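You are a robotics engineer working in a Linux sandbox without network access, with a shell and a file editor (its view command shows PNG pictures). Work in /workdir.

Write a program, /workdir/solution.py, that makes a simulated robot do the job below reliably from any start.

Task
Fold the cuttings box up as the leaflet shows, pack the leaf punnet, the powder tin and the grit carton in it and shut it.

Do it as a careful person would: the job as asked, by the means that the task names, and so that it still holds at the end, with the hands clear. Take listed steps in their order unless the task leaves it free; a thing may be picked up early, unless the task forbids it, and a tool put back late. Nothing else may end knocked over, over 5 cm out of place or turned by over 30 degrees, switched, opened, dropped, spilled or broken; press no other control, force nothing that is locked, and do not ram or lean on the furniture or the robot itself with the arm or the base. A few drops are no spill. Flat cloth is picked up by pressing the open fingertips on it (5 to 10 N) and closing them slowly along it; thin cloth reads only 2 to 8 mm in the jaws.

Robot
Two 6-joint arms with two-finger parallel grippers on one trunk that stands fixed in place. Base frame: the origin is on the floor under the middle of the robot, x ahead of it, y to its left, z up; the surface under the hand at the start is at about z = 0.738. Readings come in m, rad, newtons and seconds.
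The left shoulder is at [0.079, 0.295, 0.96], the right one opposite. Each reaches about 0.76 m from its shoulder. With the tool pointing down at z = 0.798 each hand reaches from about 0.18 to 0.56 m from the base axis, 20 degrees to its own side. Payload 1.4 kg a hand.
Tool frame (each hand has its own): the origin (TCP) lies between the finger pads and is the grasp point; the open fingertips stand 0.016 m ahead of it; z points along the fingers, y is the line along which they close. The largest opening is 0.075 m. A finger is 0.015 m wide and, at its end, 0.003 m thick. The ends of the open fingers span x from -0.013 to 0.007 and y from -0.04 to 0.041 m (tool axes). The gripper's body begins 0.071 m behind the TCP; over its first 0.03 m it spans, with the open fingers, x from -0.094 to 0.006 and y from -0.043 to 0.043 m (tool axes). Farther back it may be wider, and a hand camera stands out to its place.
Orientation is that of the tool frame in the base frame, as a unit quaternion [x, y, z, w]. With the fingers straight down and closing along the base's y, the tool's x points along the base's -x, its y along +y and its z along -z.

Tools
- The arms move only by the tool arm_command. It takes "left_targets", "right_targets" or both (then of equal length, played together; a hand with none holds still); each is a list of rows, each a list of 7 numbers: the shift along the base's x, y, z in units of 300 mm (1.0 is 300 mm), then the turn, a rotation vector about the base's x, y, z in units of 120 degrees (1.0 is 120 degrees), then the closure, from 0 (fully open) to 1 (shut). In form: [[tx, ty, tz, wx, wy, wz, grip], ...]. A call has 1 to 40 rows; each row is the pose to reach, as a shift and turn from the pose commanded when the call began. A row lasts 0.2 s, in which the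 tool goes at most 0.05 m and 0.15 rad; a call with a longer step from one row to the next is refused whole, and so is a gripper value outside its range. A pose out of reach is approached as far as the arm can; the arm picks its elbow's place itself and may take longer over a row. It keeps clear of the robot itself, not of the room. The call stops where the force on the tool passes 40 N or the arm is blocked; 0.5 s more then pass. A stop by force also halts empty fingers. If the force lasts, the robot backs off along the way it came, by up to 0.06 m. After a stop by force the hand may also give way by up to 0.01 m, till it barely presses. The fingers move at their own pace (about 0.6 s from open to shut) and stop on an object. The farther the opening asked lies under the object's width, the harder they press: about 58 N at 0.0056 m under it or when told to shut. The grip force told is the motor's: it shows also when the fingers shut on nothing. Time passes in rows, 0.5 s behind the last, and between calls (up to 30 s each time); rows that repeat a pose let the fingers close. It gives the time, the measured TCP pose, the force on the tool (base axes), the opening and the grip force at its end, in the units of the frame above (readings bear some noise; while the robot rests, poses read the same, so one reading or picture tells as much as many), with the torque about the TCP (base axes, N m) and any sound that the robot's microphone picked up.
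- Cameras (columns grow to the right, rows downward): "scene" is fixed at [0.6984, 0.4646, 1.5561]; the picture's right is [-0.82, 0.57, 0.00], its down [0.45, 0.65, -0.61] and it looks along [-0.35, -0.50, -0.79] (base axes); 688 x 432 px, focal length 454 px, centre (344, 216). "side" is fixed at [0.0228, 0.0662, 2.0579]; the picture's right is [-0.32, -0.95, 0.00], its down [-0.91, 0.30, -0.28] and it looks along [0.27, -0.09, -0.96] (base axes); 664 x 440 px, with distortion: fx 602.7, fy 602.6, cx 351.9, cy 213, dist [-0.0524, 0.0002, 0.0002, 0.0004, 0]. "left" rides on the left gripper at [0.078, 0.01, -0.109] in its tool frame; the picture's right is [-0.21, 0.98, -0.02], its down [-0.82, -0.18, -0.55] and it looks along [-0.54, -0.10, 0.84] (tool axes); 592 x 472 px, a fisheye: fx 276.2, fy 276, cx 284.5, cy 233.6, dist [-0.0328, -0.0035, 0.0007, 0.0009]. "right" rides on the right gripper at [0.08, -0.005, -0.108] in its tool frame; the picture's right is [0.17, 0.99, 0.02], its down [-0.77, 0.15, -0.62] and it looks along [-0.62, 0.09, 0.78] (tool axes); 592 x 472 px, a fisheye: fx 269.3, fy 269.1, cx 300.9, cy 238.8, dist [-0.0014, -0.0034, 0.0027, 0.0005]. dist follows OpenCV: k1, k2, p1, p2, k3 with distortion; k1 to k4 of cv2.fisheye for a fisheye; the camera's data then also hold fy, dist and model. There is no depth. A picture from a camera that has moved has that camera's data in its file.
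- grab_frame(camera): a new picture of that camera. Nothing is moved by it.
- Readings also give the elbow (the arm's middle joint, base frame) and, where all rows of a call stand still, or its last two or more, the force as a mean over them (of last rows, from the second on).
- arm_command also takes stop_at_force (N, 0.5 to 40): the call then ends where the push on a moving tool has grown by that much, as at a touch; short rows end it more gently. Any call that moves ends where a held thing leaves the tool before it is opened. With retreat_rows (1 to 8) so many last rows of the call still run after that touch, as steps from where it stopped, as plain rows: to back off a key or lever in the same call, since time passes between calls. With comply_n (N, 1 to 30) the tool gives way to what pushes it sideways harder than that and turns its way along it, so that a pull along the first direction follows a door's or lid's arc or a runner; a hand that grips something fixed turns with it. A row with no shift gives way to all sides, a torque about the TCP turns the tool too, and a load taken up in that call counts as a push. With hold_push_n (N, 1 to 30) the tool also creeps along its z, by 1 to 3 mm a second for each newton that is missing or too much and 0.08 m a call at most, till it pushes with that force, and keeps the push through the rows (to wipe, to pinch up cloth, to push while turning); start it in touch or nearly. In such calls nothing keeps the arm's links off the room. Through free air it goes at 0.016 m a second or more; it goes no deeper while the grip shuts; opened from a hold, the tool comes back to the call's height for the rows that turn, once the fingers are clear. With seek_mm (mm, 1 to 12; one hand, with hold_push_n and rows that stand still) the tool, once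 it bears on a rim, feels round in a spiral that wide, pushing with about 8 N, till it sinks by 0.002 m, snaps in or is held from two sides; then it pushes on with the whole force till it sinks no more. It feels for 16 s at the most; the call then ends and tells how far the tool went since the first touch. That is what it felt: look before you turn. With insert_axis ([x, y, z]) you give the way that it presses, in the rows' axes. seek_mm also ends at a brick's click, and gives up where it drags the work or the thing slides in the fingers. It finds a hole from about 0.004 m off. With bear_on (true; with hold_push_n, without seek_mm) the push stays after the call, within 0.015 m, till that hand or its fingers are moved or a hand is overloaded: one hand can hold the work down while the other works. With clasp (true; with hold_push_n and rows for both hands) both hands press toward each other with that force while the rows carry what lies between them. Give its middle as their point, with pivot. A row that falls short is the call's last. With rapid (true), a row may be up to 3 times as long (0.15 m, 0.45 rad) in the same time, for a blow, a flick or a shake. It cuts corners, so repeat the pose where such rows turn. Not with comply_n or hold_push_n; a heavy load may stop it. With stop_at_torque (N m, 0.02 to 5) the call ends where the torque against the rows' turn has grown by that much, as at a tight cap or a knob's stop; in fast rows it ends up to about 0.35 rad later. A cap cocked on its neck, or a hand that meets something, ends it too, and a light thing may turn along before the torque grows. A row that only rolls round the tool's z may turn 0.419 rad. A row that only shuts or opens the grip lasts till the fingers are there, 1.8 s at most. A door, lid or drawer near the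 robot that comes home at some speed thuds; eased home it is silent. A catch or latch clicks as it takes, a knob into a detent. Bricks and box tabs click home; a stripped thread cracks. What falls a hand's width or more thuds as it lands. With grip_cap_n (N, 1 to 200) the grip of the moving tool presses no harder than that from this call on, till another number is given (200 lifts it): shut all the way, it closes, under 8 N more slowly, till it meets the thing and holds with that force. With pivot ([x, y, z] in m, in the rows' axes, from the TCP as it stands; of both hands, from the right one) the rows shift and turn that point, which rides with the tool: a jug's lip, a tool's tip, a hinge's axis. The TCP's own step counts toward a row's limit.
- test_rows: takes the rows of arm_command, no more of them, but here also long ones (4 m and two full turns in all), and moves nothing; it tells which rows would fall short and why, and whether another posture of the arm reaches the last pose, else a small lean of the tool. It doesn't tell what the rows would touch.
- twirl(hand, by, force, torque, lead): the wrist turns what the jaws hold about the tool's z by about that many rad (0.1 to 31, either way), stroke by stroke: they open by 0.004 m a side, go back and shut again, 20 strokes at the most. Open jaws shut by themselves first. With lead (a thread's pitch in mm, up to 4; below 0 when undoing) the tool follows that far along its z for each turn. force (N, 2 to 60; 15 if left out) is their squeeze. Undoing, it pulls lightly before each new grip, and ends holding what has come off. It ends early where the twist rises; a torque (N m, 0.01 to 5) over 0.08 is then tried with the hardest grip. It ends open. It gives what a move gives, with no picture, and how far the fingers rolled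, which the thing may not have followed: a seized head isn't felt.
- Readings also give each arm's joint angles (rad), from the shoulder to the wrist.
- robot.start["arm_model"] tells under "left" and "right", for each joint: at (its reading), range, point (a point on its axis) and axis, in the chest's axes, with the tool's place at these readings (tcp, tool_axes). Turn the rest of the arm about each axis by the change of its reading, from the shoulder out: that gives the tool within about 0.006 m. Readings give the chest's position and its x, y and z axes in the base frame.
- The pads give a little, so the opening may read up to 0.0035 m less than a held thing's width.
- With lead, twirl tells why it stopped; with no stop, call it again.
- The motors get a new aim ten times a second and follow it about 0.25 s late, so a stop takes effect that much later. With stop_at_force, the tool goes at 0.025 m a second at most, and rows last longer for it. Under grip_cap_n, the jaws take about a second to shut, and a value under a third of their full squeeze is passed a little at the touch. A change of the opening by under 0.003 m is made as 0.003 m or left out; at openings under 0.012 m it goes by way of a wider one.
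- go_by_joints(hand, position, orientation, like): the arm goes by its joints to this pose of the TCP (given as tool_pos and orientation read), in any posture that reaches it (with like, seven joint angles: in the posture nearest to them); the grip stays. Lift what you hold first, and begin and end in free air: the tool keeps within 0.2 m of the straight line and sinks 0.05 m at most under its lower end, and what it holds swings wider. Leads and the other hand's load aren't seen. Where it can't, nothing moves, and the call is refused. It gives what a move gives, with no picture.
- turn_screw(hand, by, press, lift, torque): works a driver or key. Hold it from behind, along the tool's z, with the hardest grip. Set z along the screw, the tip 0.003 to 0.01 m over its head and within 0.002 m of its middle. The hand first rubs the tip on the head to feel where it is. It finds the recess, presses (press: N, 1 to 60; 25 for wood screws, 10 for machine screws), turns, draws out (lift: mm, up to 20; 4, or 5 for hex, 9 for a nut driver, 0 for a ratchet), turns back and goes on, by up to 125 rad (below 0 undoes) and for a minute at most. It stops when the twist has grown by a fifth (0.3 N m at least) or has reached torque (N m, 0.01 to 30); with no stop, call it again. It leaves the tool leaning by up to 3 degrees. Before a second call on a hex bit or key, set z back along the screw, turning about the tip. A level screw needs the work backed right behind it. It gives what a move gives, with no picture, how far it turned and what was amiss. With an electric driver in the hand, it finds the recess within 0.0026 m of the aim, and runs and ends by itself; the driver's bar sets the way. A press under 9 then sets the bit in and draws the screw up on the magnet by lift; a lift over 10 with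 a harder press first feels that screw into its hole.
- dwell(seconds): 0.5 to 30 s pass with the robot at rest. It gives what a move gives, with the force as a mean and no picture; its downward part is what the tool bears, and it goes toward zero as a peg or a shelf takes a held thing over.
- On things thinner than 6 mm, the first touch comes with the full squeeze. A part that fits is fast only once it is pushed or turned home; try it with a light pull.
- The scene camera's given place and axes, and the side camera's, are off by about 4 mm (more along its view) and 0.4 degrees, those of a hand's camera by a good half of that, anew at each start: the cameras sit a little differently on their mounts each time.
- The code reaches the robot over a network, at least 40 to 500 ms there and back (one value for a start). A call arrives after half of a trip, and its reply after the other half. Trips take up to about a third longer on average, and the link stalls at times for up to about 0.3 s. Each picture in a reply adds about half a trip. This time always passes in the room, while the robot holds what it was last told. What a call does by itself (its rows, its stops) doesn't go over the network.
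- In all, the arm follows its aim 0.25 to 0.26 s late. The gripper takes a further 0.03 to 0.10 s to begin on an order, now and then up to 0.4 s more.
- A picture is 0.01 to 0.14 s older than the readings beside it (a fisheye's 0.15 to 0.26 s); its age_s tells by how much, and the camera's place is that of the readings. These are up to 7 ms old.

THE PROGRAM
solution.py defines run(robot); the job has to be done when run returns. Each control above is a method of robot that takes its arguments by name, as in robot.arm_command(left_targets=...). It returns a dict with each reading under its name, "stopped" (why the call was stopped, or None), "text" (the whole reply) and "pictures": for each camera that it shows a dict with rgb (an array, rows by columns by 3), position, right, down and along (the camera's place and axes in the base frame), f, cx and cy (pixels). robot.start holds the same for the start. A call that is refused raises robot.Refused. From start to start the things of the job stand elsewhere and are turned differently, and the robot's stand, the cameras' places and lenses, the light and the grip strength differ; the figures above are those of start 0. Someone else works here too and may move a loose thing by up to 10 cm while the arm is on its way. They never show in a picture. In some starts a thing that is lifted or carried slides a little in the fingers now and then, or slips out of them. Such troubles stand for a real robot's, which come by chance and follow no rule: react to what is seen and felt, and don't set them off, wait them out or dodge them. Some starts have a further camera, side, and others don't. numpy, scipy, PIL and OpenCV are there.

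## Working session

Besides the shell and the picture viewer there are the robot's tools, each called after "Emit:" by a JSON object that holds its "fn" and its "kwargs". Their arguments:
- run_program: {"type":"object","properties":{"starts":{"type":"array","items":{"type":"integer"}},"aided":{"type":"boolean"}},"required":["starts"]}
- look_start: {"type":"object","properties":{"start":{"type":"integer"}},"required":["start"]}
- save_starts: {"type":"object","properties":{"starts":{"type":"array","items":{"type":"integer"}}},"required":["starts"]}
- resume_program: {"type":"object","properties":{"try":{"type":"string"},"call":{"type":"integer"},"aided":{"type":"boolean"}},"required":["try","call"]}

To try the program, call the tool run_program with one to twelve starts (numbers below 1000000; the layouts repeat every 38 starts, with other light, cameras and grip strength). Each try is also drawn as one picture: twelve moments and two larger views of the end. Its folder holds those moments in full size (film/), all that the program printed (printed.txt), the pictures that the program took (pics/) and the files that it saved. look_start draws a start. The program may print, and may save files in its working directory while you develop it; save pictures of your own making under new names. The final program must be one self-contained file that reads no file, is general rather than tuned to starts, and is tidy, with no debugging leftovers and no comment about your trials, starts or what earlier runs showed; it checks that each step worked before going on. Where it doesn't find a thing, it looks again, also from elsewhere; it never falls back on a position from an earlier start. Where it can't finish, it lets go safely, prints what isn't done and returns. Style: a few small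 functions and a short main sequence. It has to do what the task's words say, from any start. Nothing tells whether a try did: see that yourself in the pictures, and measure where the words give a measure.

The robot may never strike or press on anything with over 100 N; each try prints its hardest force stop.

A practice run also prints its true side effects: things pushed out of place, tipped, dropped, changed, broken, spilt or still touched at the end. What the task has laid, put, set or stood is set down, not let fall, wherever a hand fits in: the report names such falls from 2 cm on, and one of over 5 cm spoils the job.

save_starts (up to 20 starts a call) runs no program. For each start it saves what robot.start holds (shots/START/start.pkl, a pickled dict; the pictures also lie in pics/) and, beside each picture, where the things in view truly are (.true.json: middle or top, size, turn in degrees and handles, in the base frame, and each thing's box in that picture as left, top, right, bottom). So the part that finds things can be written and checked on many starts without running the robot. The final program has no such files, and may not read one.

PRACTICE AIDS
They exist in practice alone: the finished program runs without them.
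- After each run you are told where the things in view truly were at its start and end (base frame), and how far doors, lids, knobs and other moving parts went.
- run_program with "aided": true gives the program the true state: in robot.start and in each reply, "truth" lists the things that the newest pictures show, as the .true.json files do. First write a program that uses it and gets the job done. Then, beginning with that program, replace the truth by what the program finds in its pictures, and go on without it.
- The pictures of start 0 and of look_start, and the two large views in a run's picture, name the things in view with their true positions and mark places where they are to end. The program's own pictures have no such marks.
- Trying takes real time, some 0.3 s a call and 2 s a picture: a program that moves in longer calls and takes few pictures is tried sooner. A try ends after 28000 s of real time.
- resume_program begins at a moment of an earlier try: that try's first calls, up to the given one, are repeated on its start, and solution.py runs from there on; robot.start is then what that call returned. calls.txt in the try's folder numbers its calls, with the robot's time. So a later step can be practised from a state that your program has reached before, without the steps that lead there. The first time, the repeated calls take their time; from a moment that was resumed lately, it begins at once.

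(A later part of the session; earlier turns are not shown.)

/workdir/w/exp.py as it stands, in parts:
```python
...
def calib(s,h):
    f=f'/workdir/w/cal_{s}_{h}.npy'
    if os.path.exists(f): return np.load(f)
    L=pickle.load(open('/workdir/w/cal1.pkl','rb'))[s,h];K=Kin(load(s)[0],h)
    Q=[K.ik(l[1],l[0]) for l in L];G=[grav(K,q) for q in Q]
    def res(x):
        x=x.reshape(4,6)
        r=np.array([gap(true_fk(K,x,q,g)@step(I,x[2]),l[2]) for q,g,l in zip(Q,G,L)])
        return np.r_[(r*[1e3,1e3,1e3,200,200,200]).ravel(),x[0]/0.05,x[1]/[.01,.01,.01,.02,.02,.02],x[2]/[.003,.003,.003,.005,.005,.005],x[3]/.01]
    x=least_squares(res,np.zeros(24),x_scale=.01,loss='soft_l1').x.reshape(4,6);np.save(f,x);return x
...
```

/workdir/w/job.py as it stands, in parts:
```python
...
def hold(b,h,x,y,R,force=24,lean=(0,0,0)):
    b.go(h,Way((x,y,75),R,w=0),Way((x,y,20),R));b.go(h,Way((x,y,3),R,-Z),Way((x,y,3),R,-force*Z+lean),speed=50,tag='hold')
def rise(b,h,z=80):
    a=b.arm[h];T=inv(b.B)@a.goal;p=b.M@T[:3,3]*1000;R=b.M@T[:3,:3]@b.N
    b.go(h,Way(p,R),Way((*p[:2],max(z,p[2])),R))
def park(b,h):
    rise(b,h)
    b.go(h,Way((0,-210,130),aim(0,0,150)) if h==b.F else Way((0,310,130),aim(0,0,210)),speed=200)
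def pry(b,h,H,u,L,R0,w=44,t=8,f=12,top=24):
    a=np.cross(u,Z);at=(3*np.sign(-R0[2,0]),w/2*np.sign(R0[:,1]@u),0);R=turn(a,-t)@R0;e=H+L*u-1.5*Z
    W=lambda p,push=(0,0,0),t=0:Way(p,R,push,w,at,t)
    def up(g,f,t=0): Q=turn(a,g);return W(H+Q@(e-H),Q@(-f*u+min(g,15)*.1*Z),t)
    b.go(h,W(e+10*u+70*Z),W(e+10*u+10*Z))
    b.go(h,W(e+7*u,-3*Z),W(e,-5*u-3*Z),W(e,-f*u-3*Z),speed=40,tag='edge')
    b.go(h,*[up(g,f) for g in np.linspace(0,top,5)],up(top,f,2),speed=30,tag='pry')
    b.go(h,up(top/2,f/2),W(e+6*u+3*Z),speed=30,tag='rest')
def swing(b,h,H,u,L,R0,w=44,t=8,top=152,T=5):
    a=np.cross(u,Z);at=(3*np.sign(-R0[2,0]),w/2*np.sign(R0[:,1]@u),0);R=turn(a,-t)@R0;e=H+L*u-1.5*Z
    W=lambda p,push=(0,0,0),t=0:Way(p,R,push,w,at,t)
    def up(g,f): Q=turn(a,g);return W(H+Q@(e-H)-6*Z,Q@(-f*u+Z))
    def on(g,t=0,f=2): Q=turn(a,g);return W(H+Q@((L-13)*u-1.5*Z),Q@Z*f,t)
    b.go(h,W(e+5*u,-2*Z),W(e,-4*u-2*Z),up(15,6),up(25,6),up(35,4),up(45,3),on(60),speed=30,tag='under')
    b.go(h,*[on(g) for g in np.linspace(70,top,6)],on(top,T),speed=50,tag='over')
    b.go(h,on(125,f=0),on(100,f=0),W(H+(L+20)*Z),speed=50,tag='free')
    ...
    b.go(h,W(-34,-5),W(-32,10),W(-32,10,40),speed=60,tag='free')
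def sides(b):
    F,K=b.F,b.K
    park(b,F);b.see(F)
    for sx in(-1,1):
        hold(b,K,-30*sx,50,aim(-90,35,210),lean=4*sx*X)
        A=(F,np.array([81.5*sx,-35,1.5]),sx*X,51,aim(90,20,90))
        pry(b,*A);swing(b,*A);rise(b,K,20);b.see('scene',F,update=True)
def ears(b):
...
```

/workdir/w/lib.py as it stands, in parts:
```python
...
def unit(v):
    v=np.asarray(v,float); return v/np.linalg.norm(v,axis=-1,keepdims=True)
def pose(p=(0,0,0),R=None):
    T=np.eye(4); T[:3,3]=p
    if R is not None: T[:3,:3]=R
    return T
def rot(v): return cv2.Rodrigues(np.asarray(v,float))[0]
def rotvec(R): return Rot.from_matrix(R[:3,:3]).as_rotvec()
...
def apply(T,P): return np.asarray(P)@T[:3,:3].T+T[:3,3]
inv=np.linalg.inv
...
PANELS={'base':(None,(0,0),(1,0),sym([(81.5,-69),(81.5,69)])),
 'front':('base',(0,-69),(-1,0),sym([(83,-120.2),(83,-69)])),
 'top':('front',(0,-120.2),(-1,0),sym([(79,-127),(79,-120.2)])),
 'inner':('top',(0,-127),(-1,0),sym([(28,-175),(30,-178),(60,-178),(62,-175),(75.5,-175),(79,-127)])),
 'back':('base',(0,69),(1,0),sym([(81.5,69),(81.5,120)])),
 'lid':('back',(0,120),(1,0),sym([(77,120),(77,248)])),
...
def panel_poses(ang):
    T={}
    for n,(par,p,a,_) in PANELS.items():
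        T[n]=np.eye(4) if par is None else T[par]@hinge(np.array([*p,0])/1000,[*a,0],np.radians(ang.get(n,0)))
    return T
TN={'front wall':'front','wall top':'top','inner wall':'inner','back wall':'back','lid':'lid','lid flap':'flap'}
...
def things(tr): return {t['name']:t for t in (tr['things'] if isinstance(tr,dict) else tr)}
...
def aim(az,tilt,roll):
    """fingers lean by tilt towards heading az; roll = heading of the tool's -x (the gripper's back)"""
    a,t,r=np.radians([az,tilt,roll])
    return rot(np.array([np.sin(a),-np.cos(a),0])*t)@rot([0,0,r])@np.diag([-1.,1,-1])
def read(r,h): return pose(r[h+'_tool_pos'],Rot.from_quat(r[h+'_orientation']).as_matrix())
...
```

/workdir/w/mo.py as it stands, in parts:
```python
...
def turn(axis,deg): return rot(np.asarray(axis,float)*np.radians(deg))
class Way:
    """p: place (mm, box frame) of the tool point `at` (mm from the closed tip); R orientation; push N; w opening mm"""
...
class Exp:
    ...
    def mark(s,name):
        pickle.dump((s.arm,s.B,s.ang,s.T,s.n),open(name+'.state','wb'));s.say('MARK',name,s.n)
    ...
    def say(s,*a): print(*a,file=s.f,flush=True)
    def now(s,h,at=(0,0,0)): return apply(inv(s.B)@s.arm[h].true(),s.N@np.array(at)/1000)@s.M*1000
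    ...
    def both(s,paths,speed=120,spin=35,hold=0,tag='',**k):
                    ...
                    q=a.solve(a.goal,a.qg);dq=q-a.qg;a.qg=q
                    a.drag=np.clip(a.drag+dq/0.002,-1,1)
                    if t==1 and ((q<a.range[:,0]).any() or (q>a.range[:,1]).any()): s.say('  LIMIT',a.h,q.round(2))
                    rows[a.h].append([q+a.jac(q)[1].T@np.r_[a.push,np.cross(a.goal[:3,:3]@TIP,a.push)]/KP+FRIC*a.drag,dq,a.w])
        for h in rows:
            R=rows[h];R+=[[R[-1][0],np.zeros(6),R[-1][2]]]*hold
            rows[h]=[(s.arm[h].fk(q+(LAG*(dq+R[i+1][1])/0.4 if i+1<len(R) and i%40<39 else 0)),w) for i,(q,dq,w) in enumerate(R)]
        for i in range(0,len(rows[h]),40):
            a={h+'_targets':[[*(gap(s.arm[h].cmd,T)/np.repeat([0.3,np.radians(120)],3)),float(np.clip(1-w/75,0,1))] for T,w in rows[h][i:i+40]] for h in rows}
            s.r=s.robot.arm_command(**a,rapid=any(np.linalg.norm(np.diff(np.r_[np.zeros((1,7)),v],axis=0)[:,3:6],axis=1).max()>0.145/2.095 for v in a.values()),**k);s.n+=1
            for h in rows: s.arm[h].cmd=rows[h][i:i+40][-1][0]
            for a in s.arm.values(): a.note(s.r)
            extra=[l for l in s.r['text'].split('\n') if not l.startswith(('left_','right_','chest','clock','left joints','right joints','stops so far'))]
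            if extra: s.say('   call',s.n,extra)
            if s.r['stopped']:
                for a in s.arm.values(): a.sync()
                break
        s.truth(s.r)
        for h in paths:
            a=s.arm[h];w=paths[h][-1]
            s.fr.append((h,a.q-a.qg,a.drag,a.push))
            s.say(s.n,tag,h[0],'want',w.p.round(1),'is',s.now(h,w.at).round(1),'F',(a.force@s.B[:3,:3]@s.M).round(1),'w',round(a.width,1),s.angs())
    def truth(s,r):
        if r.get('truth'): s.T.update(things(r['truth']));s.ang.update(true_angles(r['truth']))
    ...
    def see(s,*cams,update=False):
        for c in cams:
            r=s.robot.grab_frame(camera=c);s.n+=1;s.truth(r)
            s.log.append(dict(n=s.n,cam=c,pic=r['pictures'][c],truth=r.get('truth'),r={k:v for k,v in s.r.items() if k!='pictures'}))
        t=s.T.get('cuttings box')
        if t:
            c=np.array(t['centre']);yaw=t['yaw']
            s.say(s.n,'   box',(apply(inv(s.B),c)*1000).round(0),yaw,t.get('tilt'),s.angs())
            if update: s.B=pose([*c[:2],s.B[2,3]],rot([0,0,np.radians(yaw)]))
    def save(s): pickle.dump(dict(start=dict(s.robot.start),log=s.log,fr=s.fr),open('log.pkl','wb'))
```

View /workdir/runs/025_start23/film.png

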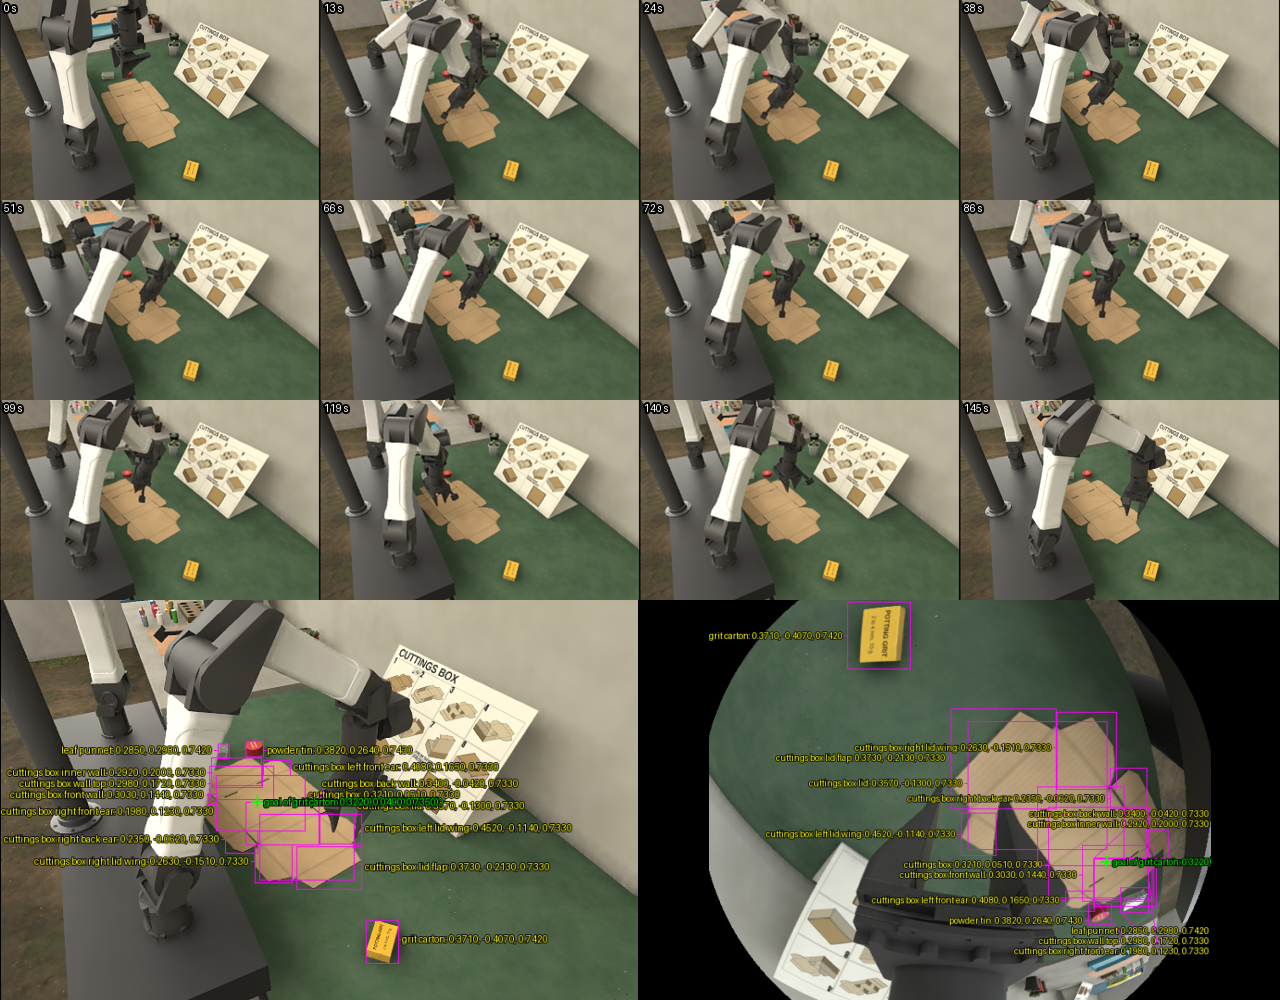

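```bash
cd /workdir && cat > solution.py <<'E'
import sys;sys.path.insert(0,'/workdir/w')
from job import *
import re
def run(robot):
    b=Exp(robot)
    def test(P):
        a={h+'_targets':[[*(gap(b.arm[h].cmd,T)/np.repeat([0.3,np.radians(120)],3)),g] for T,g in P[h]] for h in P}
        return robot.test_rows(**a)
    T=lambda p,R:pose(p,R)@pose(-TIP)
    park(b,'left');park(b,'right')
    first=True
    for y in(0.1,0.25):
      for z in(.735,.80,.88):
        for o in((0,0,0),(0,0,-90),(-90,20,-90),(0,20,-90),(0,0,-45)):
            xs=np.arange(.30,.09,-.01)
            r=test({'left':[(T((x,y,z),aim(*o)),.4) for x in xs]})
            if first: b.say({k:v for k,v in r.items() if k not in('truth','pictures')});first=False
            m=re.search(r'rows? (\d+)',r['text']);b.say(y,z,o,xs[int(m[1])-1].round(2) if m else None,r['text'][:130].replace('\n',' '))
    for o1,o2 in(((0,0,0),(0,0,0)),((0,0,-90),(0,0,0)),((0,0,-90),(0,0,90)),((-90,20,-90),(90,35,30)),((-90,30,0),(90,30,0)),((-90,45,0),(90,45,0))):
        ds=np.arange(.3,-.01,-.01)
        r=test({'left':[(T((.36,d/2,.74),aim(*o1)),1) for d in ds],'right':[(T((.36,-d/2,.74),aim(*o2)),1) for d in ds]})
        m=re.search(r'rows? (\d+)',r['text']);b.say(o1,o2,ds[int(m[1])-1].round(2) if m else None,r['text'][:160].replace('\n',' '))
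E
```

```text
(no output)
```

Emit:
{"fn": "run_program", "kwargs": {"starts": [23], "aided": true}}

```text
start 23: the program ran to its end; ended at 19 s after 40 calls; force stops 0; side effects: none; picture: runs/026_start23/film.png
truly, at the start (base frame, m): cuttings box middle [0.337, 0.042, 0.733], turned -179.0 degrees; leaf punnet middle [0.285, 0.298, 0.742], turned -20.0 degrees; cuttings box inside top [0.337, 0.04, 0.735], turned -179.0 degrees; powder tin middle [0.382, 0.264, 0.743], turned 85.0 degrees; grit carton middle [0.371, -0.407, 0.742], turned 44.0 degrees; cuttings box inner wall middle [0.334, 0.194, 0.733], turned to -0.0 degrees (shut 90.0, open 0.0); cuttings box wall top middle [0.335, 0.166, 0.733], turned to -0.0 degrees (shut 90.0, open 0.0); cuttings box front wall middle [0.335, 0.137, 0.733], turned to -0.0 degrees (shut 90.0, open 0.0); cuttings box right back ear middle [0.231, -0.054, 0.733], turned to 0.0 degrees (shut 90.0, open 0.0); cuttings box left front ear middle [0.442, 0.139, 0.733], turned to -0.0 degrees (shut 90.0, open 0.0); cuttings box right lid wing middle [0.244, -0.147, 0.733], turned to 0.0 degrees (shut 90.0, open 0.0); cuttings box right front ear middle [0.228, 0.135, 0.733], turned to -0.0 degrees (shut 90.0, open 0.0); cuttings box back wall middle [0.338, -0.053, 0.733], turned to -0.0 degrees (shut 90.0, open 0.0); cuttings box lid middle [0.34, -0.142, 0.733], turned to 0.0 degrees (shut 90.0, open 0.0); cuttings box right side middle [0.23, 0.04, 0.733], turned to -0.0 degrees (shut 90.0, open 0.0); cuttings box left side middle [0.444, 0.044, 0.733], turned to -0.0 degrees (shut 90.0, open 0.0)
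truly, at the end (base frame, m): cuttings box middle [0.337, 0.042, 0.733], turned -179.0 degrees; leaf punnet middle [0.285, 0.298, 0.742], turned -20.0 degrees; cuttings box inside top [0.337, 0.04, 0.735], turned -179.0 degrees; powder tin middle [0.382, 0.264, 0.743], turned 85.0 degrees; grit carton middle [0.371, -0.407, 0.742], turned 44.0 degrees; cuttings box lid flap middle [0.341, -0.227, 0.733], turned to 0.0 degrees (shut 90.0, open 0.0); cuttings box inner wall middle [0.334, 0.194, 0.733], turned to -0.0 degrees (shut 90.0, open 0.0); cuttings box wall top middle [0.335, 0.166, 0.733], turned to -0.0 degrees (shut 90.0, open 0.0); cuttings box front wall middle [0.335, 0.137, 0.733], turned to -0.0 degrees (shut 90.0, open 0.0); cuttings box lid middle [0.34, -0.142, 0.733], turned to 0.0 degrees (shut 90.0, open 0.0); cuttings box right lid wing middle [0.244, -0.147, 0.733], turned to 0.0 degrees (shut 90.0, open 0.0); cuttings box left lid wing middle [0.436, -0.144, 0.733], turned to 0.0 degrees (shut 90.0, open 0.0); cuttings box right front ear middle [0.228, 0.135, 0.733], turned to -0.0 degrees (shut 90.0, open 0.0); cuttings box left front ear middle [0.442, 0.139, 0.733], turned to -0.0 degrees (shut 90.0, open 0.0); cuttings box back wall middle [0.338, -0.053, 0.733], turned to -0.0 degrees (shut 90.0, open 0.0); cuttings box right side middle [0.23, 0.04, 0.733], turned to -0.0 degrees (shut 90.0, open 0.0)
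truly, parts that move: cuttings box inner wall turns from 90 (shut) to 0 (open) degrees: -0 at the start, -0 to -0 on the way, -0 at the end; cuttings box wall top turns from 90 (shut) to 0 (open) degrees: -0 at the start, -0 to -0 on the way, -0 at the end; cuttings box front wall turns from 90 (shut) to 0 (open) degrees: -0 at the start, -0 to -0 on the way, -0 at the end; cuttings box right back ear turns from 90 (shut) to 0 (open) degrees: 0 at the start, 0 to 0 on the way, 0 at the end; cuttings box left front ear turns from 90 (shut) to 0 (open) degrees: -0 at the start, -0 to -0 on the way, -0 at the end; cuttings box right lid wing turns from 90 (shut) to 0 (open) degrees: 0 at the start, 0 to 0 on the way, 0 at the end; cuttings box right front ear turns from 90 (shut) to 0 (open) degrees: -0 at the start, -0 to -0 on the way, -0 at the end; cuttings box back wall turns from 90 (shut) to 0 (open) degrees: -0 at the start, -0 to -0 on the way, -0 at the end
```

```bash
cd /workdir && cat runs/026_start23/log.txt | cut -c1-700 | head -3;  tail -n +4 runs/026_start23/log.txt | cut -c1-190
```

```text
1  l want [  -3.3 -159.6  229.2] is [  -3.4 -159.6  229.2] F [-0.3 -0.8  0.6] w 74.9 
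2  l want [   0. -210.  130.] is [   1.8 -211.   128.4] F [1.7 0.6 0.2] w 74.9 
3  r want [ 86.8 131.3 254. ] is [ 86.9 131.4 254. ] F [-1.   0.3 -0.2] w 74.9 
4  r want [  0. 310. 130.] is [ -0.1 311.5 127.5] F [-0.3 -0.9  1.8] w 74.9 
{'stopped': None, 'text': "left hand would fall short: row 6, 7, 8, 9, 10, 11, 12, 13, 14, 15, 16, 17, 18, 19, 20, 21 (row 6: the arm would meet the robot's body; short by 0.005 m and 0.0 ra
0.1 0.735 (0, 0, 0) 0.25 left hand would fall short: row 6, 7, 8, 9, 10, 11, 12, 13, 14, 15, 16, 17, 18, 19, 20, 21 (row 6: the arm would meet the robot's 
0.1 0.735 (0, 0, -90) 0.22 left hand would fall short: row 9, 10, 11, 12, 13, 14, 15, 16, 17, 18, 19, 20, 21 (row 9: the arm would meet the robot's body; sho
0.1 0.735 (-90, 20, -90) 0.22 left hand would fall short: row 9, 10, 11, 12, 13, 14, 15, 16, 17, 18, 19, 20, 21 (row 9: the arm would meet the robot's body; sho
0.1 0.735 (0, 20, -90) 0.24 left hand would fall short: row 7, 8, 9, 10, 11, 12, 13, 14, 15, 16, 17, 18, 19, 20, 21 (row 7: the arm would meet the robot's bod
0.1 0.735 (0, 0, -45) 0.22 left hand would fall short: row 9, 10, 11, 12, 13, 14, 15, 16, 17, 18, 19, 20, 21 (row 9: the arm would meet the robot's body; sho
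0.1 0.8 (0, 0, 0) 0.16 left hand would fall short: row 15, 16, 17, 18, 19, 20, 21 (row 15: the arm would meet the robot's body; short by 0.012 m and 0.0 
0.1 0.8 (0, 0, -90) 0.21 left hand would fall short: row 10, 11, 12, 13, 14, 15, 16, 17, 18, 19, 20, 21 (row 10: the arm would meet the robot's body; short
0.1 0.8 (-90, 20, -90) 0.22 left hand would fall short: row 9, 10, 11, 12, 13, 14, 15, 16, 17, 18, 19, 20, 21 (row 9: the arm would meet the robot's body; sho
0.1 0.8 (0, 20, -90) 0.24 left hand would fall short: row 7, 8, 9, 10, 11, 12, 13, 14, 15, 16, 17, 18, 19, 20, 21 (row 7: the arm would meet the robot's bod
0.1 0.8 (0, 0, -45) 0.2 left hand would fall short: row 11, 12, 13, 14, 15, 16, 17, 18, 19, 20, 21 (row 11: the arm would meet the robot's body; short by 
0.1 0.88 (0, 0, 0) None every row is in reach
0.1 0.88 (0, 0, -90) None every row is in reach
0.1 0.88 (-90, 20, -90) None every row is in reach
0.1 0.88 (0, 20, -90) None every row is in reach
0.1 0.88 (0, 0, -45) None every row is in reach
0.25 0.735 (0, 0, 0) 0.25 left hand would fall short: row 6, 7, 8, 9, 10, 11, 12, 13, 14, 15, 16, 17, 18, 19, 20, 21 (row 6: the arm would meet the robot's 
0.25 0.735 (0, 0, -90) 0.22 left hand would fall short: row 9, 10, 11, 12, 13, 14, 15, 16, 17, 18, 19, 20, 21 (row 9: the arm would meet the robot's body; sho
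0.25 0.735 (-90, 20, -90) 0.22 left hand would fall short: row 9, 10, 11, 12, 13, 14, 15, 16, 17, 18, 19, 20, 21 (row 9: the arm would meet the robot's body; sho
0.25 0.735 (0, 20, -90) 0.24 left hand would fall short: row 7, 8, 9, 10, 11, 12, 13, 14, 15, 16, 17, 18, 19, 20, 21 (row 7: the arm would meet the robot's bod
0.25 0.735 (0, 0, -45) 0.22 left hand would fall short: row 9, 10, 11, 12, 13, 14, 15, 16, 17, 18, 19, 20, 21 (row 9: the arm would meet the robot's body; sho
0.25 0.8 (0, 0, 0) 0.21 left hand would fall short: row 10, 11, 12, 13, 14, 15, 16, 17, 18, 19, 20, 21 (row 10: the arm would meet the robot's body; short
0.25 0.8 (0, 0, -90) 0.21 left hand would fall short: row 10, 11, 12, 13, 14, 15, 16, 17, 18, 19, 20, 21 (row 10: the arm would meet the robot's body; short
0.25 0.8 (-90, 20, -90) 0.22 left hand would fall short: row 9, 10, 11, 12, 13, 14, 15, 16, 17, 18, 19, 20, 21 (row 9: the arm would meet the robot's body; sho
0.25 0.8 (0, 20, -90) 0.24 left hand would fall short: row 7, 8, 9, 10, 11, 12, 13, 14, 15, 16, 17, 18, 19, 20, 21 (row 7: the arm would meet the robot's bod
0.25 0.8 (0, 0, -45) 0.2 left hand would fall short: row 11, 12, 13, 14, 15, 16, 17, 18, 19, 20, 21 (row 11: the arm would meet the robot's body; short by 
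0.25 0.88 (0, 0, 0) 0.19 left hand would fall short: row 12, 13, 14, 15, 16, 17, 18, 19, 20, 21 (row 12: the arm would meet the robot's body; short by 0.00
0.25 0.88 (0, 0, -90) 0.17 left hand would fall short: row 14, 15, 16, 17, 18, 19, 20, 21 (row 14: the arm would meet the robot's body; short by 0.006 m and 
0.25 0.88 (-90, 20, -90) 0.18 left hand would fall short: row 13, 14, 15, 16, 17, 18, 19, 20, 21 (row 13: the arm would meet the robot's body; short by 0.01 m a
0.25 0.88 (0, 20, -90) 0.18 left hand would fall short: row 13, 14, 15, 16, 17, 18, 19, 20, 21 (row 13: the arm would meet the robot's body; short by 0.01 m a
0.25 0.88 (0, 0, -45) 0.17 left hand would fall short: row 14, 15, 16, 17, 18, 19, 20, 21 (row 14: the arm would meet the robot's body; short by 0.008 m and 
(0, 0, 0) (0, 0, 0) None every row is in reach
(0, 0, -90) (0, 0, 0) 0.16 left hand would fall short: row 15 (row 15: the arm would meet the other arm; short by 0.004 m and 0.0 rad; another posture of the arm reaches the last pose)
(0, 0, -90) (0, 0, 90) 0.24 right hand would fall short: row 7 (row 7: the arm would meet the other arm; short by 0.005 m and 0.0 rad; another posture of the arm reaches the last pose)
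(-90, 20, -90) (90, 35, 30) None every row is in reach
(-90, 30, 0) (90, 30, 0) None every row is in reach
(-90, 45, 0) (90, 45, 0) None every row is in reach
```

```bash
cd /workdir
python - <<'E'
s=open('/workdir/w/mo.py').read()
s=s.replace("            if update: s.B=pose([*c[:2],s.B[2,3]],rot([0,0,np.radians(yaw)]))","""            if update:
                PP=panel_poses(s.ang);A=[(0,0,0)];W=[c]
                for n,t in fresh.items():
                    k=TN.get(n[13:])
                    if k in('front','back','lid','flap','top','inner','sideR','sideL'): A.append(apply(PP[k],np.r_[PANELS[k][1],0]/1000));W.append(t['pivot'])
                A=np.array(A)[:,:2]@[1,1j];W=np.array(W)[:,:2]@[1,1j]
                a=np.angle(((W-W.mean())*np.conj(A-A.mean())).sum()+.003*np.exp(1j*np.radians(yaw)));o=W.mean()-A.mean()*np.exp(1j*a)
                s.B=pose([o.real,o.imag,s.B[2,3]],rot([0,0,a]))""")
s=s.replace("        for c in cams:\n            r=s.robot.grab_frame(camera=c);s.n+=1;s.truth(r)","        fresh={}\n        for c in cams:\n            r=s.robot.grab_frame(camera=c);s.n+=1;s.truth(r);fresh.update(things(r['truth']))")
s=s.replace("            if s.r['stopped']:\n","            if 'out of reach' in s.r['text']: raise RuntimeError(extra)\n            if s.r['stopped']:\n")
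open('/workdir/w/mo.py','w').write(s)
s=open('/workdir/w/job.py').read()
s=s.replace("def sides(b):","""def drag(b,x,y,yaw=0):
    F,K=b.F,b.K;G=inv(b.B)@pose((x,y*b.s,b.B[2,3]),turn(Z,yaw+90+90*b.s))
    d=b.M@G[:3,3]*1000;a=np.degrees(rotvec(G)[2])*b.s
    P={F:np.array([0,-50,3.]),K:np.array([0,190,3.])};R={F:aim(110,20,160),K:aim(-110,20,200)}
    def W(t,z=0,f=0): return {h:Way(turn(Z,a*t)@P[h]+d*t+z*Z,R[h],-f*Z,0) for h in P}
    def go(*w,**k): b.both({h:[v[h] for v in w] for h in P},**k)
    go(W(0,40));go(W(0,0,6),*[W(t,0,6) for t in np.linspace(0,1,6)],W(1),W(1,40),speed=50)
    park(b,F);park(b,K);b.see(F,K,'scene',update=True)
def sides(b):""")
s=s.replace("""    park(b,F);b.see(F)
    for sx""","    for sx")
s=s.replace("hold(b,K,-30*sx,50,aim(-90,35,210),lean=4*sx*X)","hold(b,K,-45*sx,-5,aim(-90,45,210),lean=4*sx*X)")
s=s.replace("""        A=(F,np.array([81.5*sx,-35,1.5]),sx*X,51,aim(90,20,90))
        pry(b,*A);swing(b,*A)""","""        A=(sx*X,51,aim(90,20,90))
        pry(b,F,np.array([81.5*sx,-30,1.5]),*A);swing(b,F,np.array([81.5*sx,-50,1.5]),*A)""")
open('/workdir/w/job.py','w').write(s)
E
cat > solution.py <<'E'
import sys;sys.path.insert(0,'/workdir/w')
from job import *
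def run(robot):
    b=Exp(robot)
    try:
        drag(b,.38,.045);b.mark('drag');sides(b);b.mark('sides')
        if min(b.ang['sideL'],b.ang['sideR'])>70: ears(b);b.mark('ears')
    finally: b.save()
E
```

```text
(no output)
```

Emit:
{"fn": "run_program", "kwargs": {"starts": [23], "aided": true}}

```text
start 23: the program crashed; ended at 59 s after 24 calls; force stops 0; side effects: flat box is still touched; picture: runs/027_start23/film.png
truly, at the start (base frame, m): cuttings box middle [0.337, 0.042, 0.733], turned -179.0 degrees; leaf punnet middle [0.285, 0.298, 0.742], turned -20.0 degrees; cuttings box inside top [0.337, 0.04, 0.735], turned -179.0 degrees; powder tin middle [0.382, 0.264, 0.743], turned 85.0 degrees; grit carton middle [0.371, -0.407, 0.742], turned 44.0 degrees; cuttings box inner wall middle [0.334, 0.194, 0.733], turned to -0.0 degrees (shut 90.0, open 0.0); cuttings box wall top middle [0.335, 0.166, 0.733], turned to -0.0 degrees (shut 90.0, open 0.0); cuttings box front wall middle [0.335, 0.137, 0.733], turned to -0.0 degrees (shut 90.0, open 0.0); cuttings box right back ear middle [0.231, -0.054, 0.733], turned to 0.0 degrees (shut 90.0, open 0.0); cuttings box left front ear middle [0.442, 0.139, 0.733], turned to -0.0 degrees (shut 90.0, open 0.0); cuttings box right lid wing middle [0.244, -0.147, 0.733], turned to 0.0 degrees (shut 90.0, open 0.0); cuttings box right front ear middle [0.228, 0.135, 0.733], turned to -0.0 degrees (shut 90.0, open 0.0); cuttings box back wall middle [0.338, -0.053, 0.733], turned to -0.0 degrees (shut 90.0, open 0.0); cuttings box lid middle [0.34, -0.142, 0.733], turned to 0.0 degrees (shut 90.0, open 0.0); cuttings box right side middle [0.23, 0.04, 0.733], turned to -0.0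 degrees (shut 90.0, open 0.0); cuttings box left side middle [0.444, 0.044, 0.733], turned to -0.0 degrees (shut 90.0, open 0.0)
truly, at the end (base frame, m): cuttings box middle [0.348, 0.048, 0.733], turned -179.0 degrees; leaf punnet middle [0.285, 0.298, 0.742], turned -20.0 degrees; cuttings box inside top [0.348, 0.046, 0.735], turned -179.0 degrees; powder tin middle [0.382, 0.264, 0.743], turned 85.0 degrees; grit carton middle [0.371, -0.407, 0.742], turned 44.0 degrees; cuttings box right side middle [0.241, 0.045, 0.733], turned to 0.0 degrees (shut 90.0, open 0.0); cuttings box left side middle [0.455, 0.05, 0.733], turned to 0.0 degrees (shut 90.0, open 0.0); cuttings box right front ear middle [0.239, 0.14, 0.733], turned to 0.0 degrees (shut 90.0, open 0.0); cuttings box back wall middle [0.35, -0.047, 0.733], turned to 0.0 degrees (shut 90.0, open 0.0); cuttings box left back ear middle [0.457, -0.044, 0.733], turned to 0.0 degrees (shut 90.0, open 0.0); cuttings box front wall middle [0.346, 0.142, 0.733], turned to 0.0 degrees (shut 90.0, open 0.0); cuttings box left front ear middle [0.453, 0.145, 0.733], turned to 0.0 degrees (shut 90.0, open 0.0); cuttings box right back ear middle [0.243, -0.049, 0.733], turned to 0.0 degrees (shut 90.0, open 0.0); cuttings box wall top middle [0.346, 0.171, 0.733], turned to 0.0 degrees (shut 90.0, open 0.0); cuttings box inner wall middle [0.345, 0.2, 0.733], turned to 0.0 degrees (shut 90.0, open 0.0); cuttings box lid middle [0.352, -0.137, 0.733], turned to -0.0 degrees (shut 90.0, open 0.0)
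truly, parts that move: cuttings box inner wall turns from 90 (shut) to 0 (open) degrees: -0 at the start, -0 to -0 on the way, 0 at the end; cuttings box wall top turns from 90 (shut) to 0 (open) degrees: -0 at the start, -0 to -0 on the way, 0 at the end; cuttings box front wall turns from 90 (shut) to 0 (open) degrees: -0 at the start, -0 to -0 on the way, 0 at the end; cuttings box right back ear turns from 90 (shut) to 0 (open) degrees: 0 at the start, 0 to 0 on the way, 0 at the end; cuttings box left front ear turns from 90 (shut) to 0 (open) degrees: -0 at the start, -0 to -0 on the way, 0 at the end; cuttings box right lid wing turns from 90 (shut) to 0 (open) degrees: 0 at the start, 0 to 0 on the way, 0 at the end; cuttings box right front ear turns from 90 (shut) to 0 (open) degrees: -0 at the start, -0 to -0 on the way, 0 at the end; cuttings box back wall turns from 90 (shut) to 0 (open) degrees: -0 at the start, -0 to -0 on the way, 0 at the end
Traceback (most recent call last):
  File "solution.py", line 6, in run
    drag(b,.38,.045);b.mark('drag');sides(b);b.mark('sides')
                                    ~~~~~^^^
  File "/workdir/w/job.py", line 45, in sides
    pry(b,F,np.array([81.5*sx,-30,1.5]),*A);swing(b,F,np.array([81.5*sx,-50,1.5]),*A);rise(b,K,20);b.see('scene',F,update=True)
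    ~~~^^^^^^^^^^^^^^^^^^^^^^^^^^^^^^^^^^^^
  File "/workdir/w/job.py", line 14, in pry
    b.go(h,W(e+10*u+70*Z),W(e+10*u+10*Z))
    ~~~~^^^^^^^^^^^^^^^^^^^^^^^^^^^^^^^^^
  File "/workdir/w/mo.py", line 40, in go
    def go(s,h,*ways,**k): return s.both({h:ways},**k)
                                  ~~~~~~^^^^^^^^^^^^^^
  File "/workdir/w/mo.py", line 67, in both
    if 'out of reach' in s.r['text']: raise RuntimeError(extra)
                                      ^^^^^^^^^^^^^^^^^^^^^^^^^
RuntimeError: ["left hand out of reach, approached as far as the arm can: row 11 (row 11: the arm would meet the robot's body; short by 0.017 m and 0.035 rad)"]
```

```bash
cd /workdir && cat > lg <<'E'
#!/bin/bash
n=${1:-$(ls runs | tail -1 | cut -c1-3)}
for f in runs/${n}_*/log.txt; do echo "== $f"; grep -vE "^[0-9]+  [lr] want" $f | sed -E 's/ +/ /g' | cut -c1-${2:-220}; done
E
chmod +x lg; ./lg
```

```text
== runs/027_start23/log.txt
9 box [-10. -3. 1.] -179.0 0 
MARK drag 9
11 hold r want [45. -5. 3.] is [45.6 -1.2 0.5] F [ 3.8 1.5 27.4] w 0.0 
13 edge l want [-132.5 -30. 0. ] is [-125.8 -28.2 0.4] F [-14.4 0.9 1. ] w 45.1 
14 pry l want [-128.7 -30. 20.9] is [-124.3 -29.8 9.9] F [-11.1 -0.3 -1.2] w 45.1 sideL=10
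15 rest l want [-138.5 -30. 3. ] is [-139.4 -30.6 1.6] F [ 6.1 -1.7 0.6] w 44.4 
16 under l want [-101.8 -50. 33.7] is [-87.7 -49.5 33.4] F [-3.4 1.9 -0.4] w 44.4 
17 over l want [-48.7 -50. 20.7] is [-51.7 -49.8 27.1] F [-3.6 -1.5 4.6] w 44.1 
18 free l want [-81.5 -50. 72.5] is [-83. -48.9 76.3] F [-5. 2.1 -0.6] w 44.4 
21 box [-1. -3. 1.] -179.0 0 
23 hold r want [-45. -5. 3.] is [-34.5 0.2 -3.2] F [-4.2 -0.9 24.7] w 0.0 
 call 24 ["left hand out of reach, approached as far as the arm can: row 11 (row 11: the arm would meet the robot's body; short by 0.017 m and 0.035 rad)"]
```

```bash
cd /workdir && cat > solution.py <<'E'
import sys;sys.path.insert(0,'/workdir/w')
from job import *
def run(robot):
    b=Exp(robot);F,K=b.F,b.K
    park(b,K);park(b,F);b.see(F,K,'scene',update=True);B0=b.B.copy()
    for w,az,t,N in((0,0,0,6),(30,0,0,6),(30,0,15,6),(30,180,15,6),(0,0,15,6),(0,180,15,6),(0,90,5,6),(0,90,20,6),(0,90,40,6),(0,0,0,15),(0,90,20,15),(30,180,35,6),(30,0,25,6)):
        R=aim(az,t,180);d=Y*(1 if (inv(B0)@b.B)[1,3]<0.01 else -1)
        b.go(F,Way((0,20,25),R,w=w));b.go(F,Way((0,20,3),R,-N*Z),Way((0,20,3)+50*d,R,-N*Z),speed=40,hold=2)
        p=b.now(F);f=b.arm[F].force@b.B[:3,:3]
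        b.go(F,Way(p+25*Z,R));B1=b.B.copy();b.see('scene',update=True);G=inv(B1)@b.B
        b.say('RES',(w,az,t,N),'finger',round(p[1]-20,1),'card',(G[:2,3]*1000).round(1),np.degrees(rotvec(G)[2]).round(1),f.round(1))
E
```

```text
(no output)
```

Emit:
{"fn": "run_program", "kwargs": {"starts": [23], "aided": true}}

```text
start 23: the program crashed; ended at 97 s after 58 calls; force stops 1, the hardest at 40 N; side effects: the hand isn't clear of flat box; picture: runs/028_start23/film.png
truly, at the start (base frame, m): cuttings box middle [0.337, 0.042, 0.733], turned -179.0 degrees; leaf punnet middle [0.285, 0.298, 0.742], turned -20.0 degrees; cuttings box inside top [0.337, 0.04, 0.735], turned -179.0 degrees; powder tin middle [0.382, 0.264, 0.743], turned 85.0 degrees; grit carton middle [0.371, -0.407, 0.742], turned 44.0 degrees; cuttings box inner wall middle [0.334, 0.194, 0.733], turned to -0.0 degrees (shut 90.0, open 0.0); cuttings box wall top middle [0.335, 0.166, 0.733], turned to -0.0 degrees (shut 90.0, open 0.0); cuttings box front wall middle [0.335, 0.137, 0.733], turned to -0.0 degrees (shut 90.0, open 0.0); cuttings box right back ear middle [0.231, -0.054, 0.733], turned to 0.0 degrees (shut 90.0, open 0.0); cuttings box left front ear middle [0.442, 0.139, 0.733], turned to -0.0 degrees (shut 90.0, open 0.0); cuttings box right lid wing middle [0.244, -0.147, 0.733], turned to 0.0 degrees (shut 90.0, open 0.0); cuttings box right front ear middle [0.228, 0.135, 0.733], turned to -0.0 degrees (shut 90.0, open 0.0); cuttings box back wall middle [0.338, -0.053, 0.733], turned to -0.0 degrees (shut 90.0, open 0.0); cuttings box lid middle [0.34, -0.142, 0.733], turned to 0.0 degrees (shut 90.0, open 0.0); cuttings box right side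 middle [0.23, 0.04, 0.733], turned to -0.0 degrees (shut 90.0, open 0.0); cuttings box left side middle [0.444, 0.044, 0.733], turned to -0.0 degrees (shut 90.0, open 0.0)
truly, at the end (base frame, m): cuttings box middle [0.37, 0.038, 0.733], turned 180.0 degrees; leaf punnet middle [0.285, 0.298, 0.742], turned -20.0 degrees; cuttings box inside top [0.37, 0.037, 0.735], turned 180.0 degrees; powder tin middle [0.382, 0.264, 0.743], turned 85.0 degrees; grit carton middle [0.371, -0.407, 0.742], turned 44.0 degrees; cuttings box back wall middle [0.369, -0.056, 0.733], turned to 0.0 degrees (shut 90.0, open 0.0); cuttings box front wall middle [0.37, 0.133, 0.733], turned to 0.0 degrees (shut 90.0, open 0.0); cuttings box left side middle [0.477, 0.038, 0.733], turned to 0.0 degrees (shut 90.0, open 0.0); cuttings box right side middle [0.262, 0.039, 0.733], turned to 0.1 degrees (shut 90.0, open 0.0); cuttings box wall top middle [0.37, 0.162, 0.733], turned to 0.0 degrees (shut 90.0, open 0.0); cuttings box left back ear middle [0.476, -0.057, 0.733], turned to 0.0 degrees (shut 90.0, open 0.0); cuttings box right back ear middle [0.262, -0.055, 0.733], turned to 0.1 degrees (shut 90.0, open 0.0); cuttings box left front ear middle [0.477, 0.133, 0.733], turned to 0.0 degrees (shut 90.0, open 0.0); cuttings box right front ear middle [0.263, 0.134, 0.733], turned to 0.0 degrees (shut 90.0, open 0.0); cuttings box lid flap middle [0.368, -0.231, 0.733], turned to 0.0 degrees (shut 90.0, open 0.0); cuttings box inner wall middle [0.371, 0.19, 0.733], turned to 0.0 degrees (shut 90.0, open 0.0)
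truly, parts that move: cuttings box inner wall turns from 90 (shut) to 0 (open) degrees: -0 at the start, -0 to -0 on the way, 0 at the end; cuttings box wall top turns from 90 (shut) to 0 (open) degrees: -0 at the start, -0 to -0 on the way, 0 at the end; cuttings box front wall turns from 90 (shut) to 0 (open) degrees: -0 at the start, -0 to 0.1 on the way, 0 at the end; cuttings box right back ear turns from 90 (shut) to 0 (open) degrees: 0 at the start, 0 to 0.1 on the way, 0.1 at the end; cuttings box left front ear turns from 90 (shut) to 0 (open) degrees: -0 at the start, -0 to -0 on the way, 0 at the end; cuttings box right lid wing turns from 90 (shut) to 0 (open) degrees: 0 at the start, 0 to 0 on the way, 0 at the end; cuttings box right front ear turns from 90 (shut) to 0 (open) degrees: -0 at the start, -0 to -0 on the way, 0 at the end; cuttings box back wall turns from 90 (shut) to 0 (open) degrees: -0 at the start, -0 to -0 on the way, 0 at the end
Traceback (most recent call last):
  File "solution.py", line 10, in run
    b.go(F,Way(p+25*Z,R));B1=b.B.copy();b.see('scene',update=True);G=inv(B1)@b.B
    ~~~~^^^^^^^^^^^^^^^^^
  File "/workdir/w/mo.py", line 40, in go
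    def go(s,h,*ways,**k): return s.both({h:ways},**k)
                                  ~~~~~~^^^^^^^^^^^^^^
  File "/workdir/w/mo.py", line 67, in both
    if 'out of reach' in s.r['text']: raise RuntimeError(extra)
                                      ^^^^^^^^^^^^^^^^^^^^^^^^^
RuntimeError: ['left hand out of reach, approached as far as the arm can: row 2 (row 2: joint 4 at its end (1 is at the shoulder); short by 0.012 m and 0.017 rad)']
```

```bash
cd /workdir && ./lg | grep -v box
```

```text
== runs/028_start23/log.txt
RES (0, 0, 0, 6) finger 26.5 card [ 2.3 22. ] -0.3 [-1.5 -1.8 7.7]
 call 13 ['stopped in row 4 (left hand): the force on the tool passed its limit at 40 N (the readings are from after the stop); the commanded pose is now the measured one']
RES (30, 0, 0, 6) finger -2.8 card [-0.1 0. ] -0.0 [ 0.5 -0.2 0.6]
RES (30, 0, 15, 6) finger -35.8 card [ -3.5 -25.3] 0.2 [-0.7 3.4 5. ]
RES (30, 180, 15, 6) finger 13.6 card [ 0.7 16.4] 0.1 [ 1. -5.3 10.5]
RES (0, 0, 15, 6) finger -35.7 card [ -4. -26.8] 0.2 [1.3 1.5 3.3]
RES (0, 180, 15, 6) finger 11.1 card [ 0.3 13. ] 0.0 [-0.5 -5.2 9.7]
RES (0, 90, 5, 6) finger 23.5 card [ 1.1 21.9] -0.3 [ 1.5 -4.5 8.9]
RES (0, 90, 20, 6) finger -43.4 card [ -1. -25.9] -0.2 [-3.7 4.7 1.3]
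RES (0, 90, 40, 6) finger 42.5 card [-8.8 49.1] -1.0 [ 1.1 -3.8 9.3]
RES (0, 0, 0, 15) finger -20.0 card [ -3.8 -11.3] 0.1 [ 1.1 5.4 10.4]
RES (0, 90, 20, 15) finger -34.7 card [ -1. -24.8] 0.1 [-3.6 6.4 8.2]
RES (30, 180, 35, 6) finger 12.5 card [-5.3 16.4] 0.2 [ 3. -6.7 14.2]
 LIMIT left [ 0.64 1.72 -0.12 1.9 1.32 0.54]
 LIMIT left [ 0.64 1.76 -0.12 1.86 1.32 0.54]
 LIMIT left [0.57 1.39 0.53 1.6 1.35 0.48]
 call 58 ['left hand out of reach, approached as far as the arm can: row 2 (row 2: joint 4 at its end (1 is at the shoulder); short by 0.012 m and 0.017 rad)']
```

```bash
cd /workdir
python - <<'E'
s=open('/workdir/w/job.py').read()
a=s.index("def drag");b=s.index("def sides")
s=s[:a]+'''def drag(b,x,y,yaw=0):
    F,K=b.F,b.K;G=inv(b.B)@pose((x,y*b.s,b.B[2,3]),turn(Z,yaw+90+90*b.s))
    d=b.M@G[:3,3]*1000;a=np.degrees(rotvec(G)[2])*b.s
    P={F:np.array([0,-50,3.]),K:np.array([0,190,3.])};R={F:aim(110,20,160),K:aim(-110,20,200)}
    p=lambda h,t:turn(Z,a*t)@P[h]+d*t
    def W(t,z=0,f=0,m=0): return {h:Way(p(h,t)+z*Z,R[h],f*(m*unit(p(h,t+.01)-p(h,t))-Z),0) for h in P}
    def go(*w,**k): b.both({h:[v[h] for v in w] for h in P},**k)
    go(W(0,60),W(0,12));go(W(0),W(0,0,1),W(0,0,2),W(0,0,5),*[W(t,0,5,.5) for t in np.linspace(0,1,6)],speed=35,tag='drag');go(W(1),W(1,40))
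    park(b,F);park(b,K);b.see(F,K,'scene',update=True)
'''+s[b:]
a=s.index("def pry");b=s.index("def swing")
s=s[:a]+'''def pry(b,h,H,u,L,R0,w=44,t=8,f=6,top=35,speed=40):
    a=np.cross(u,Z);at=(3*np.sign(-R0[2,0]),w/2*np.sign(R0[:,1]@u),0);R=turn(a,-t)@R0;e=H+L*u-1.5*Z
    W=lambda p,push=(0,0,0),t=0:Way(p,R,push,w,at,t)
    def up(g,f,t=0): Q=turn(a,g);return W(H+Q@(e-H),Q@(-f*u+min(g,15)*.08*Z),t)
    b.go(h,W(e+10*u+70*Z),W(e+10*u+10*Z))
    b.go(h,W(e+7*u),W(e+7*u,-2*Z,.4),W(e,-2*Z),W(e,-(f+1)*u-2*Z,.6),speed=30,tag='edge')
    b.go(h,*[up(g,f) for g in np.linspace(0,top,3)],speed=speed,tag='pry')
    b.go(h,W(up(top,0).p+10*u),W(e+8*u+3*Z),speed=60,tag='rest')
'''+s[b:]
s=s.replace("Way((x,y,20),R));b.go(h,Way((x,y,3),R,-Z),Way((x,y,3),R,-force*Z+lean),speed=50","Way((x,y,15),R));b.go(h,Way((x,y,3),R),Way((x,y,3),R,-2*Z,t=.4),Way((x,y,3),R,-force*Z+lean),speed=30")
open('/workdir/w/job.py','w').write(s)
E
cat > solution.py <<'E'
import sys;sys.path.insert(0,'/workdir/w')
from job import *
def run(robot):
    b=Exp(robot);F,K=b.F,b.K
    drag(b,.38,.045);b.mark('drag')
    for sx,f in((-1,4),(1,6)):
        hold(b,K,-45*sx,-5,aim(-90,45,210),20)
        pry(b,F,np.array([81.5*sx,-40,1.5]),sx*X,51,aim(90,20,90),f=f);rise(b,F);rise(b,K,20);b.see(F,K,update=True)
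    park(b,K);b.see(K)
    for sx,f in((-1,4),(1,6)):
        hold(b,F,-40*sx,160,aim(90,45,150),20)
        pry(b,K,np.array([77*sx,205,1.5]),sx*X,43,aim(-90,20,270),f=f,t=15);rise(b,K);rise(b,F,20);b.see(F,K,update=True)
    hold(b,F,0,150,aim(90,45,150),20)
    pry(b,K,np.array([0,248,1.5]),Y,43,aim(0,0,180),f=5,t=15,speed=80)
    b.save()
E
```

```text
(no output)
```

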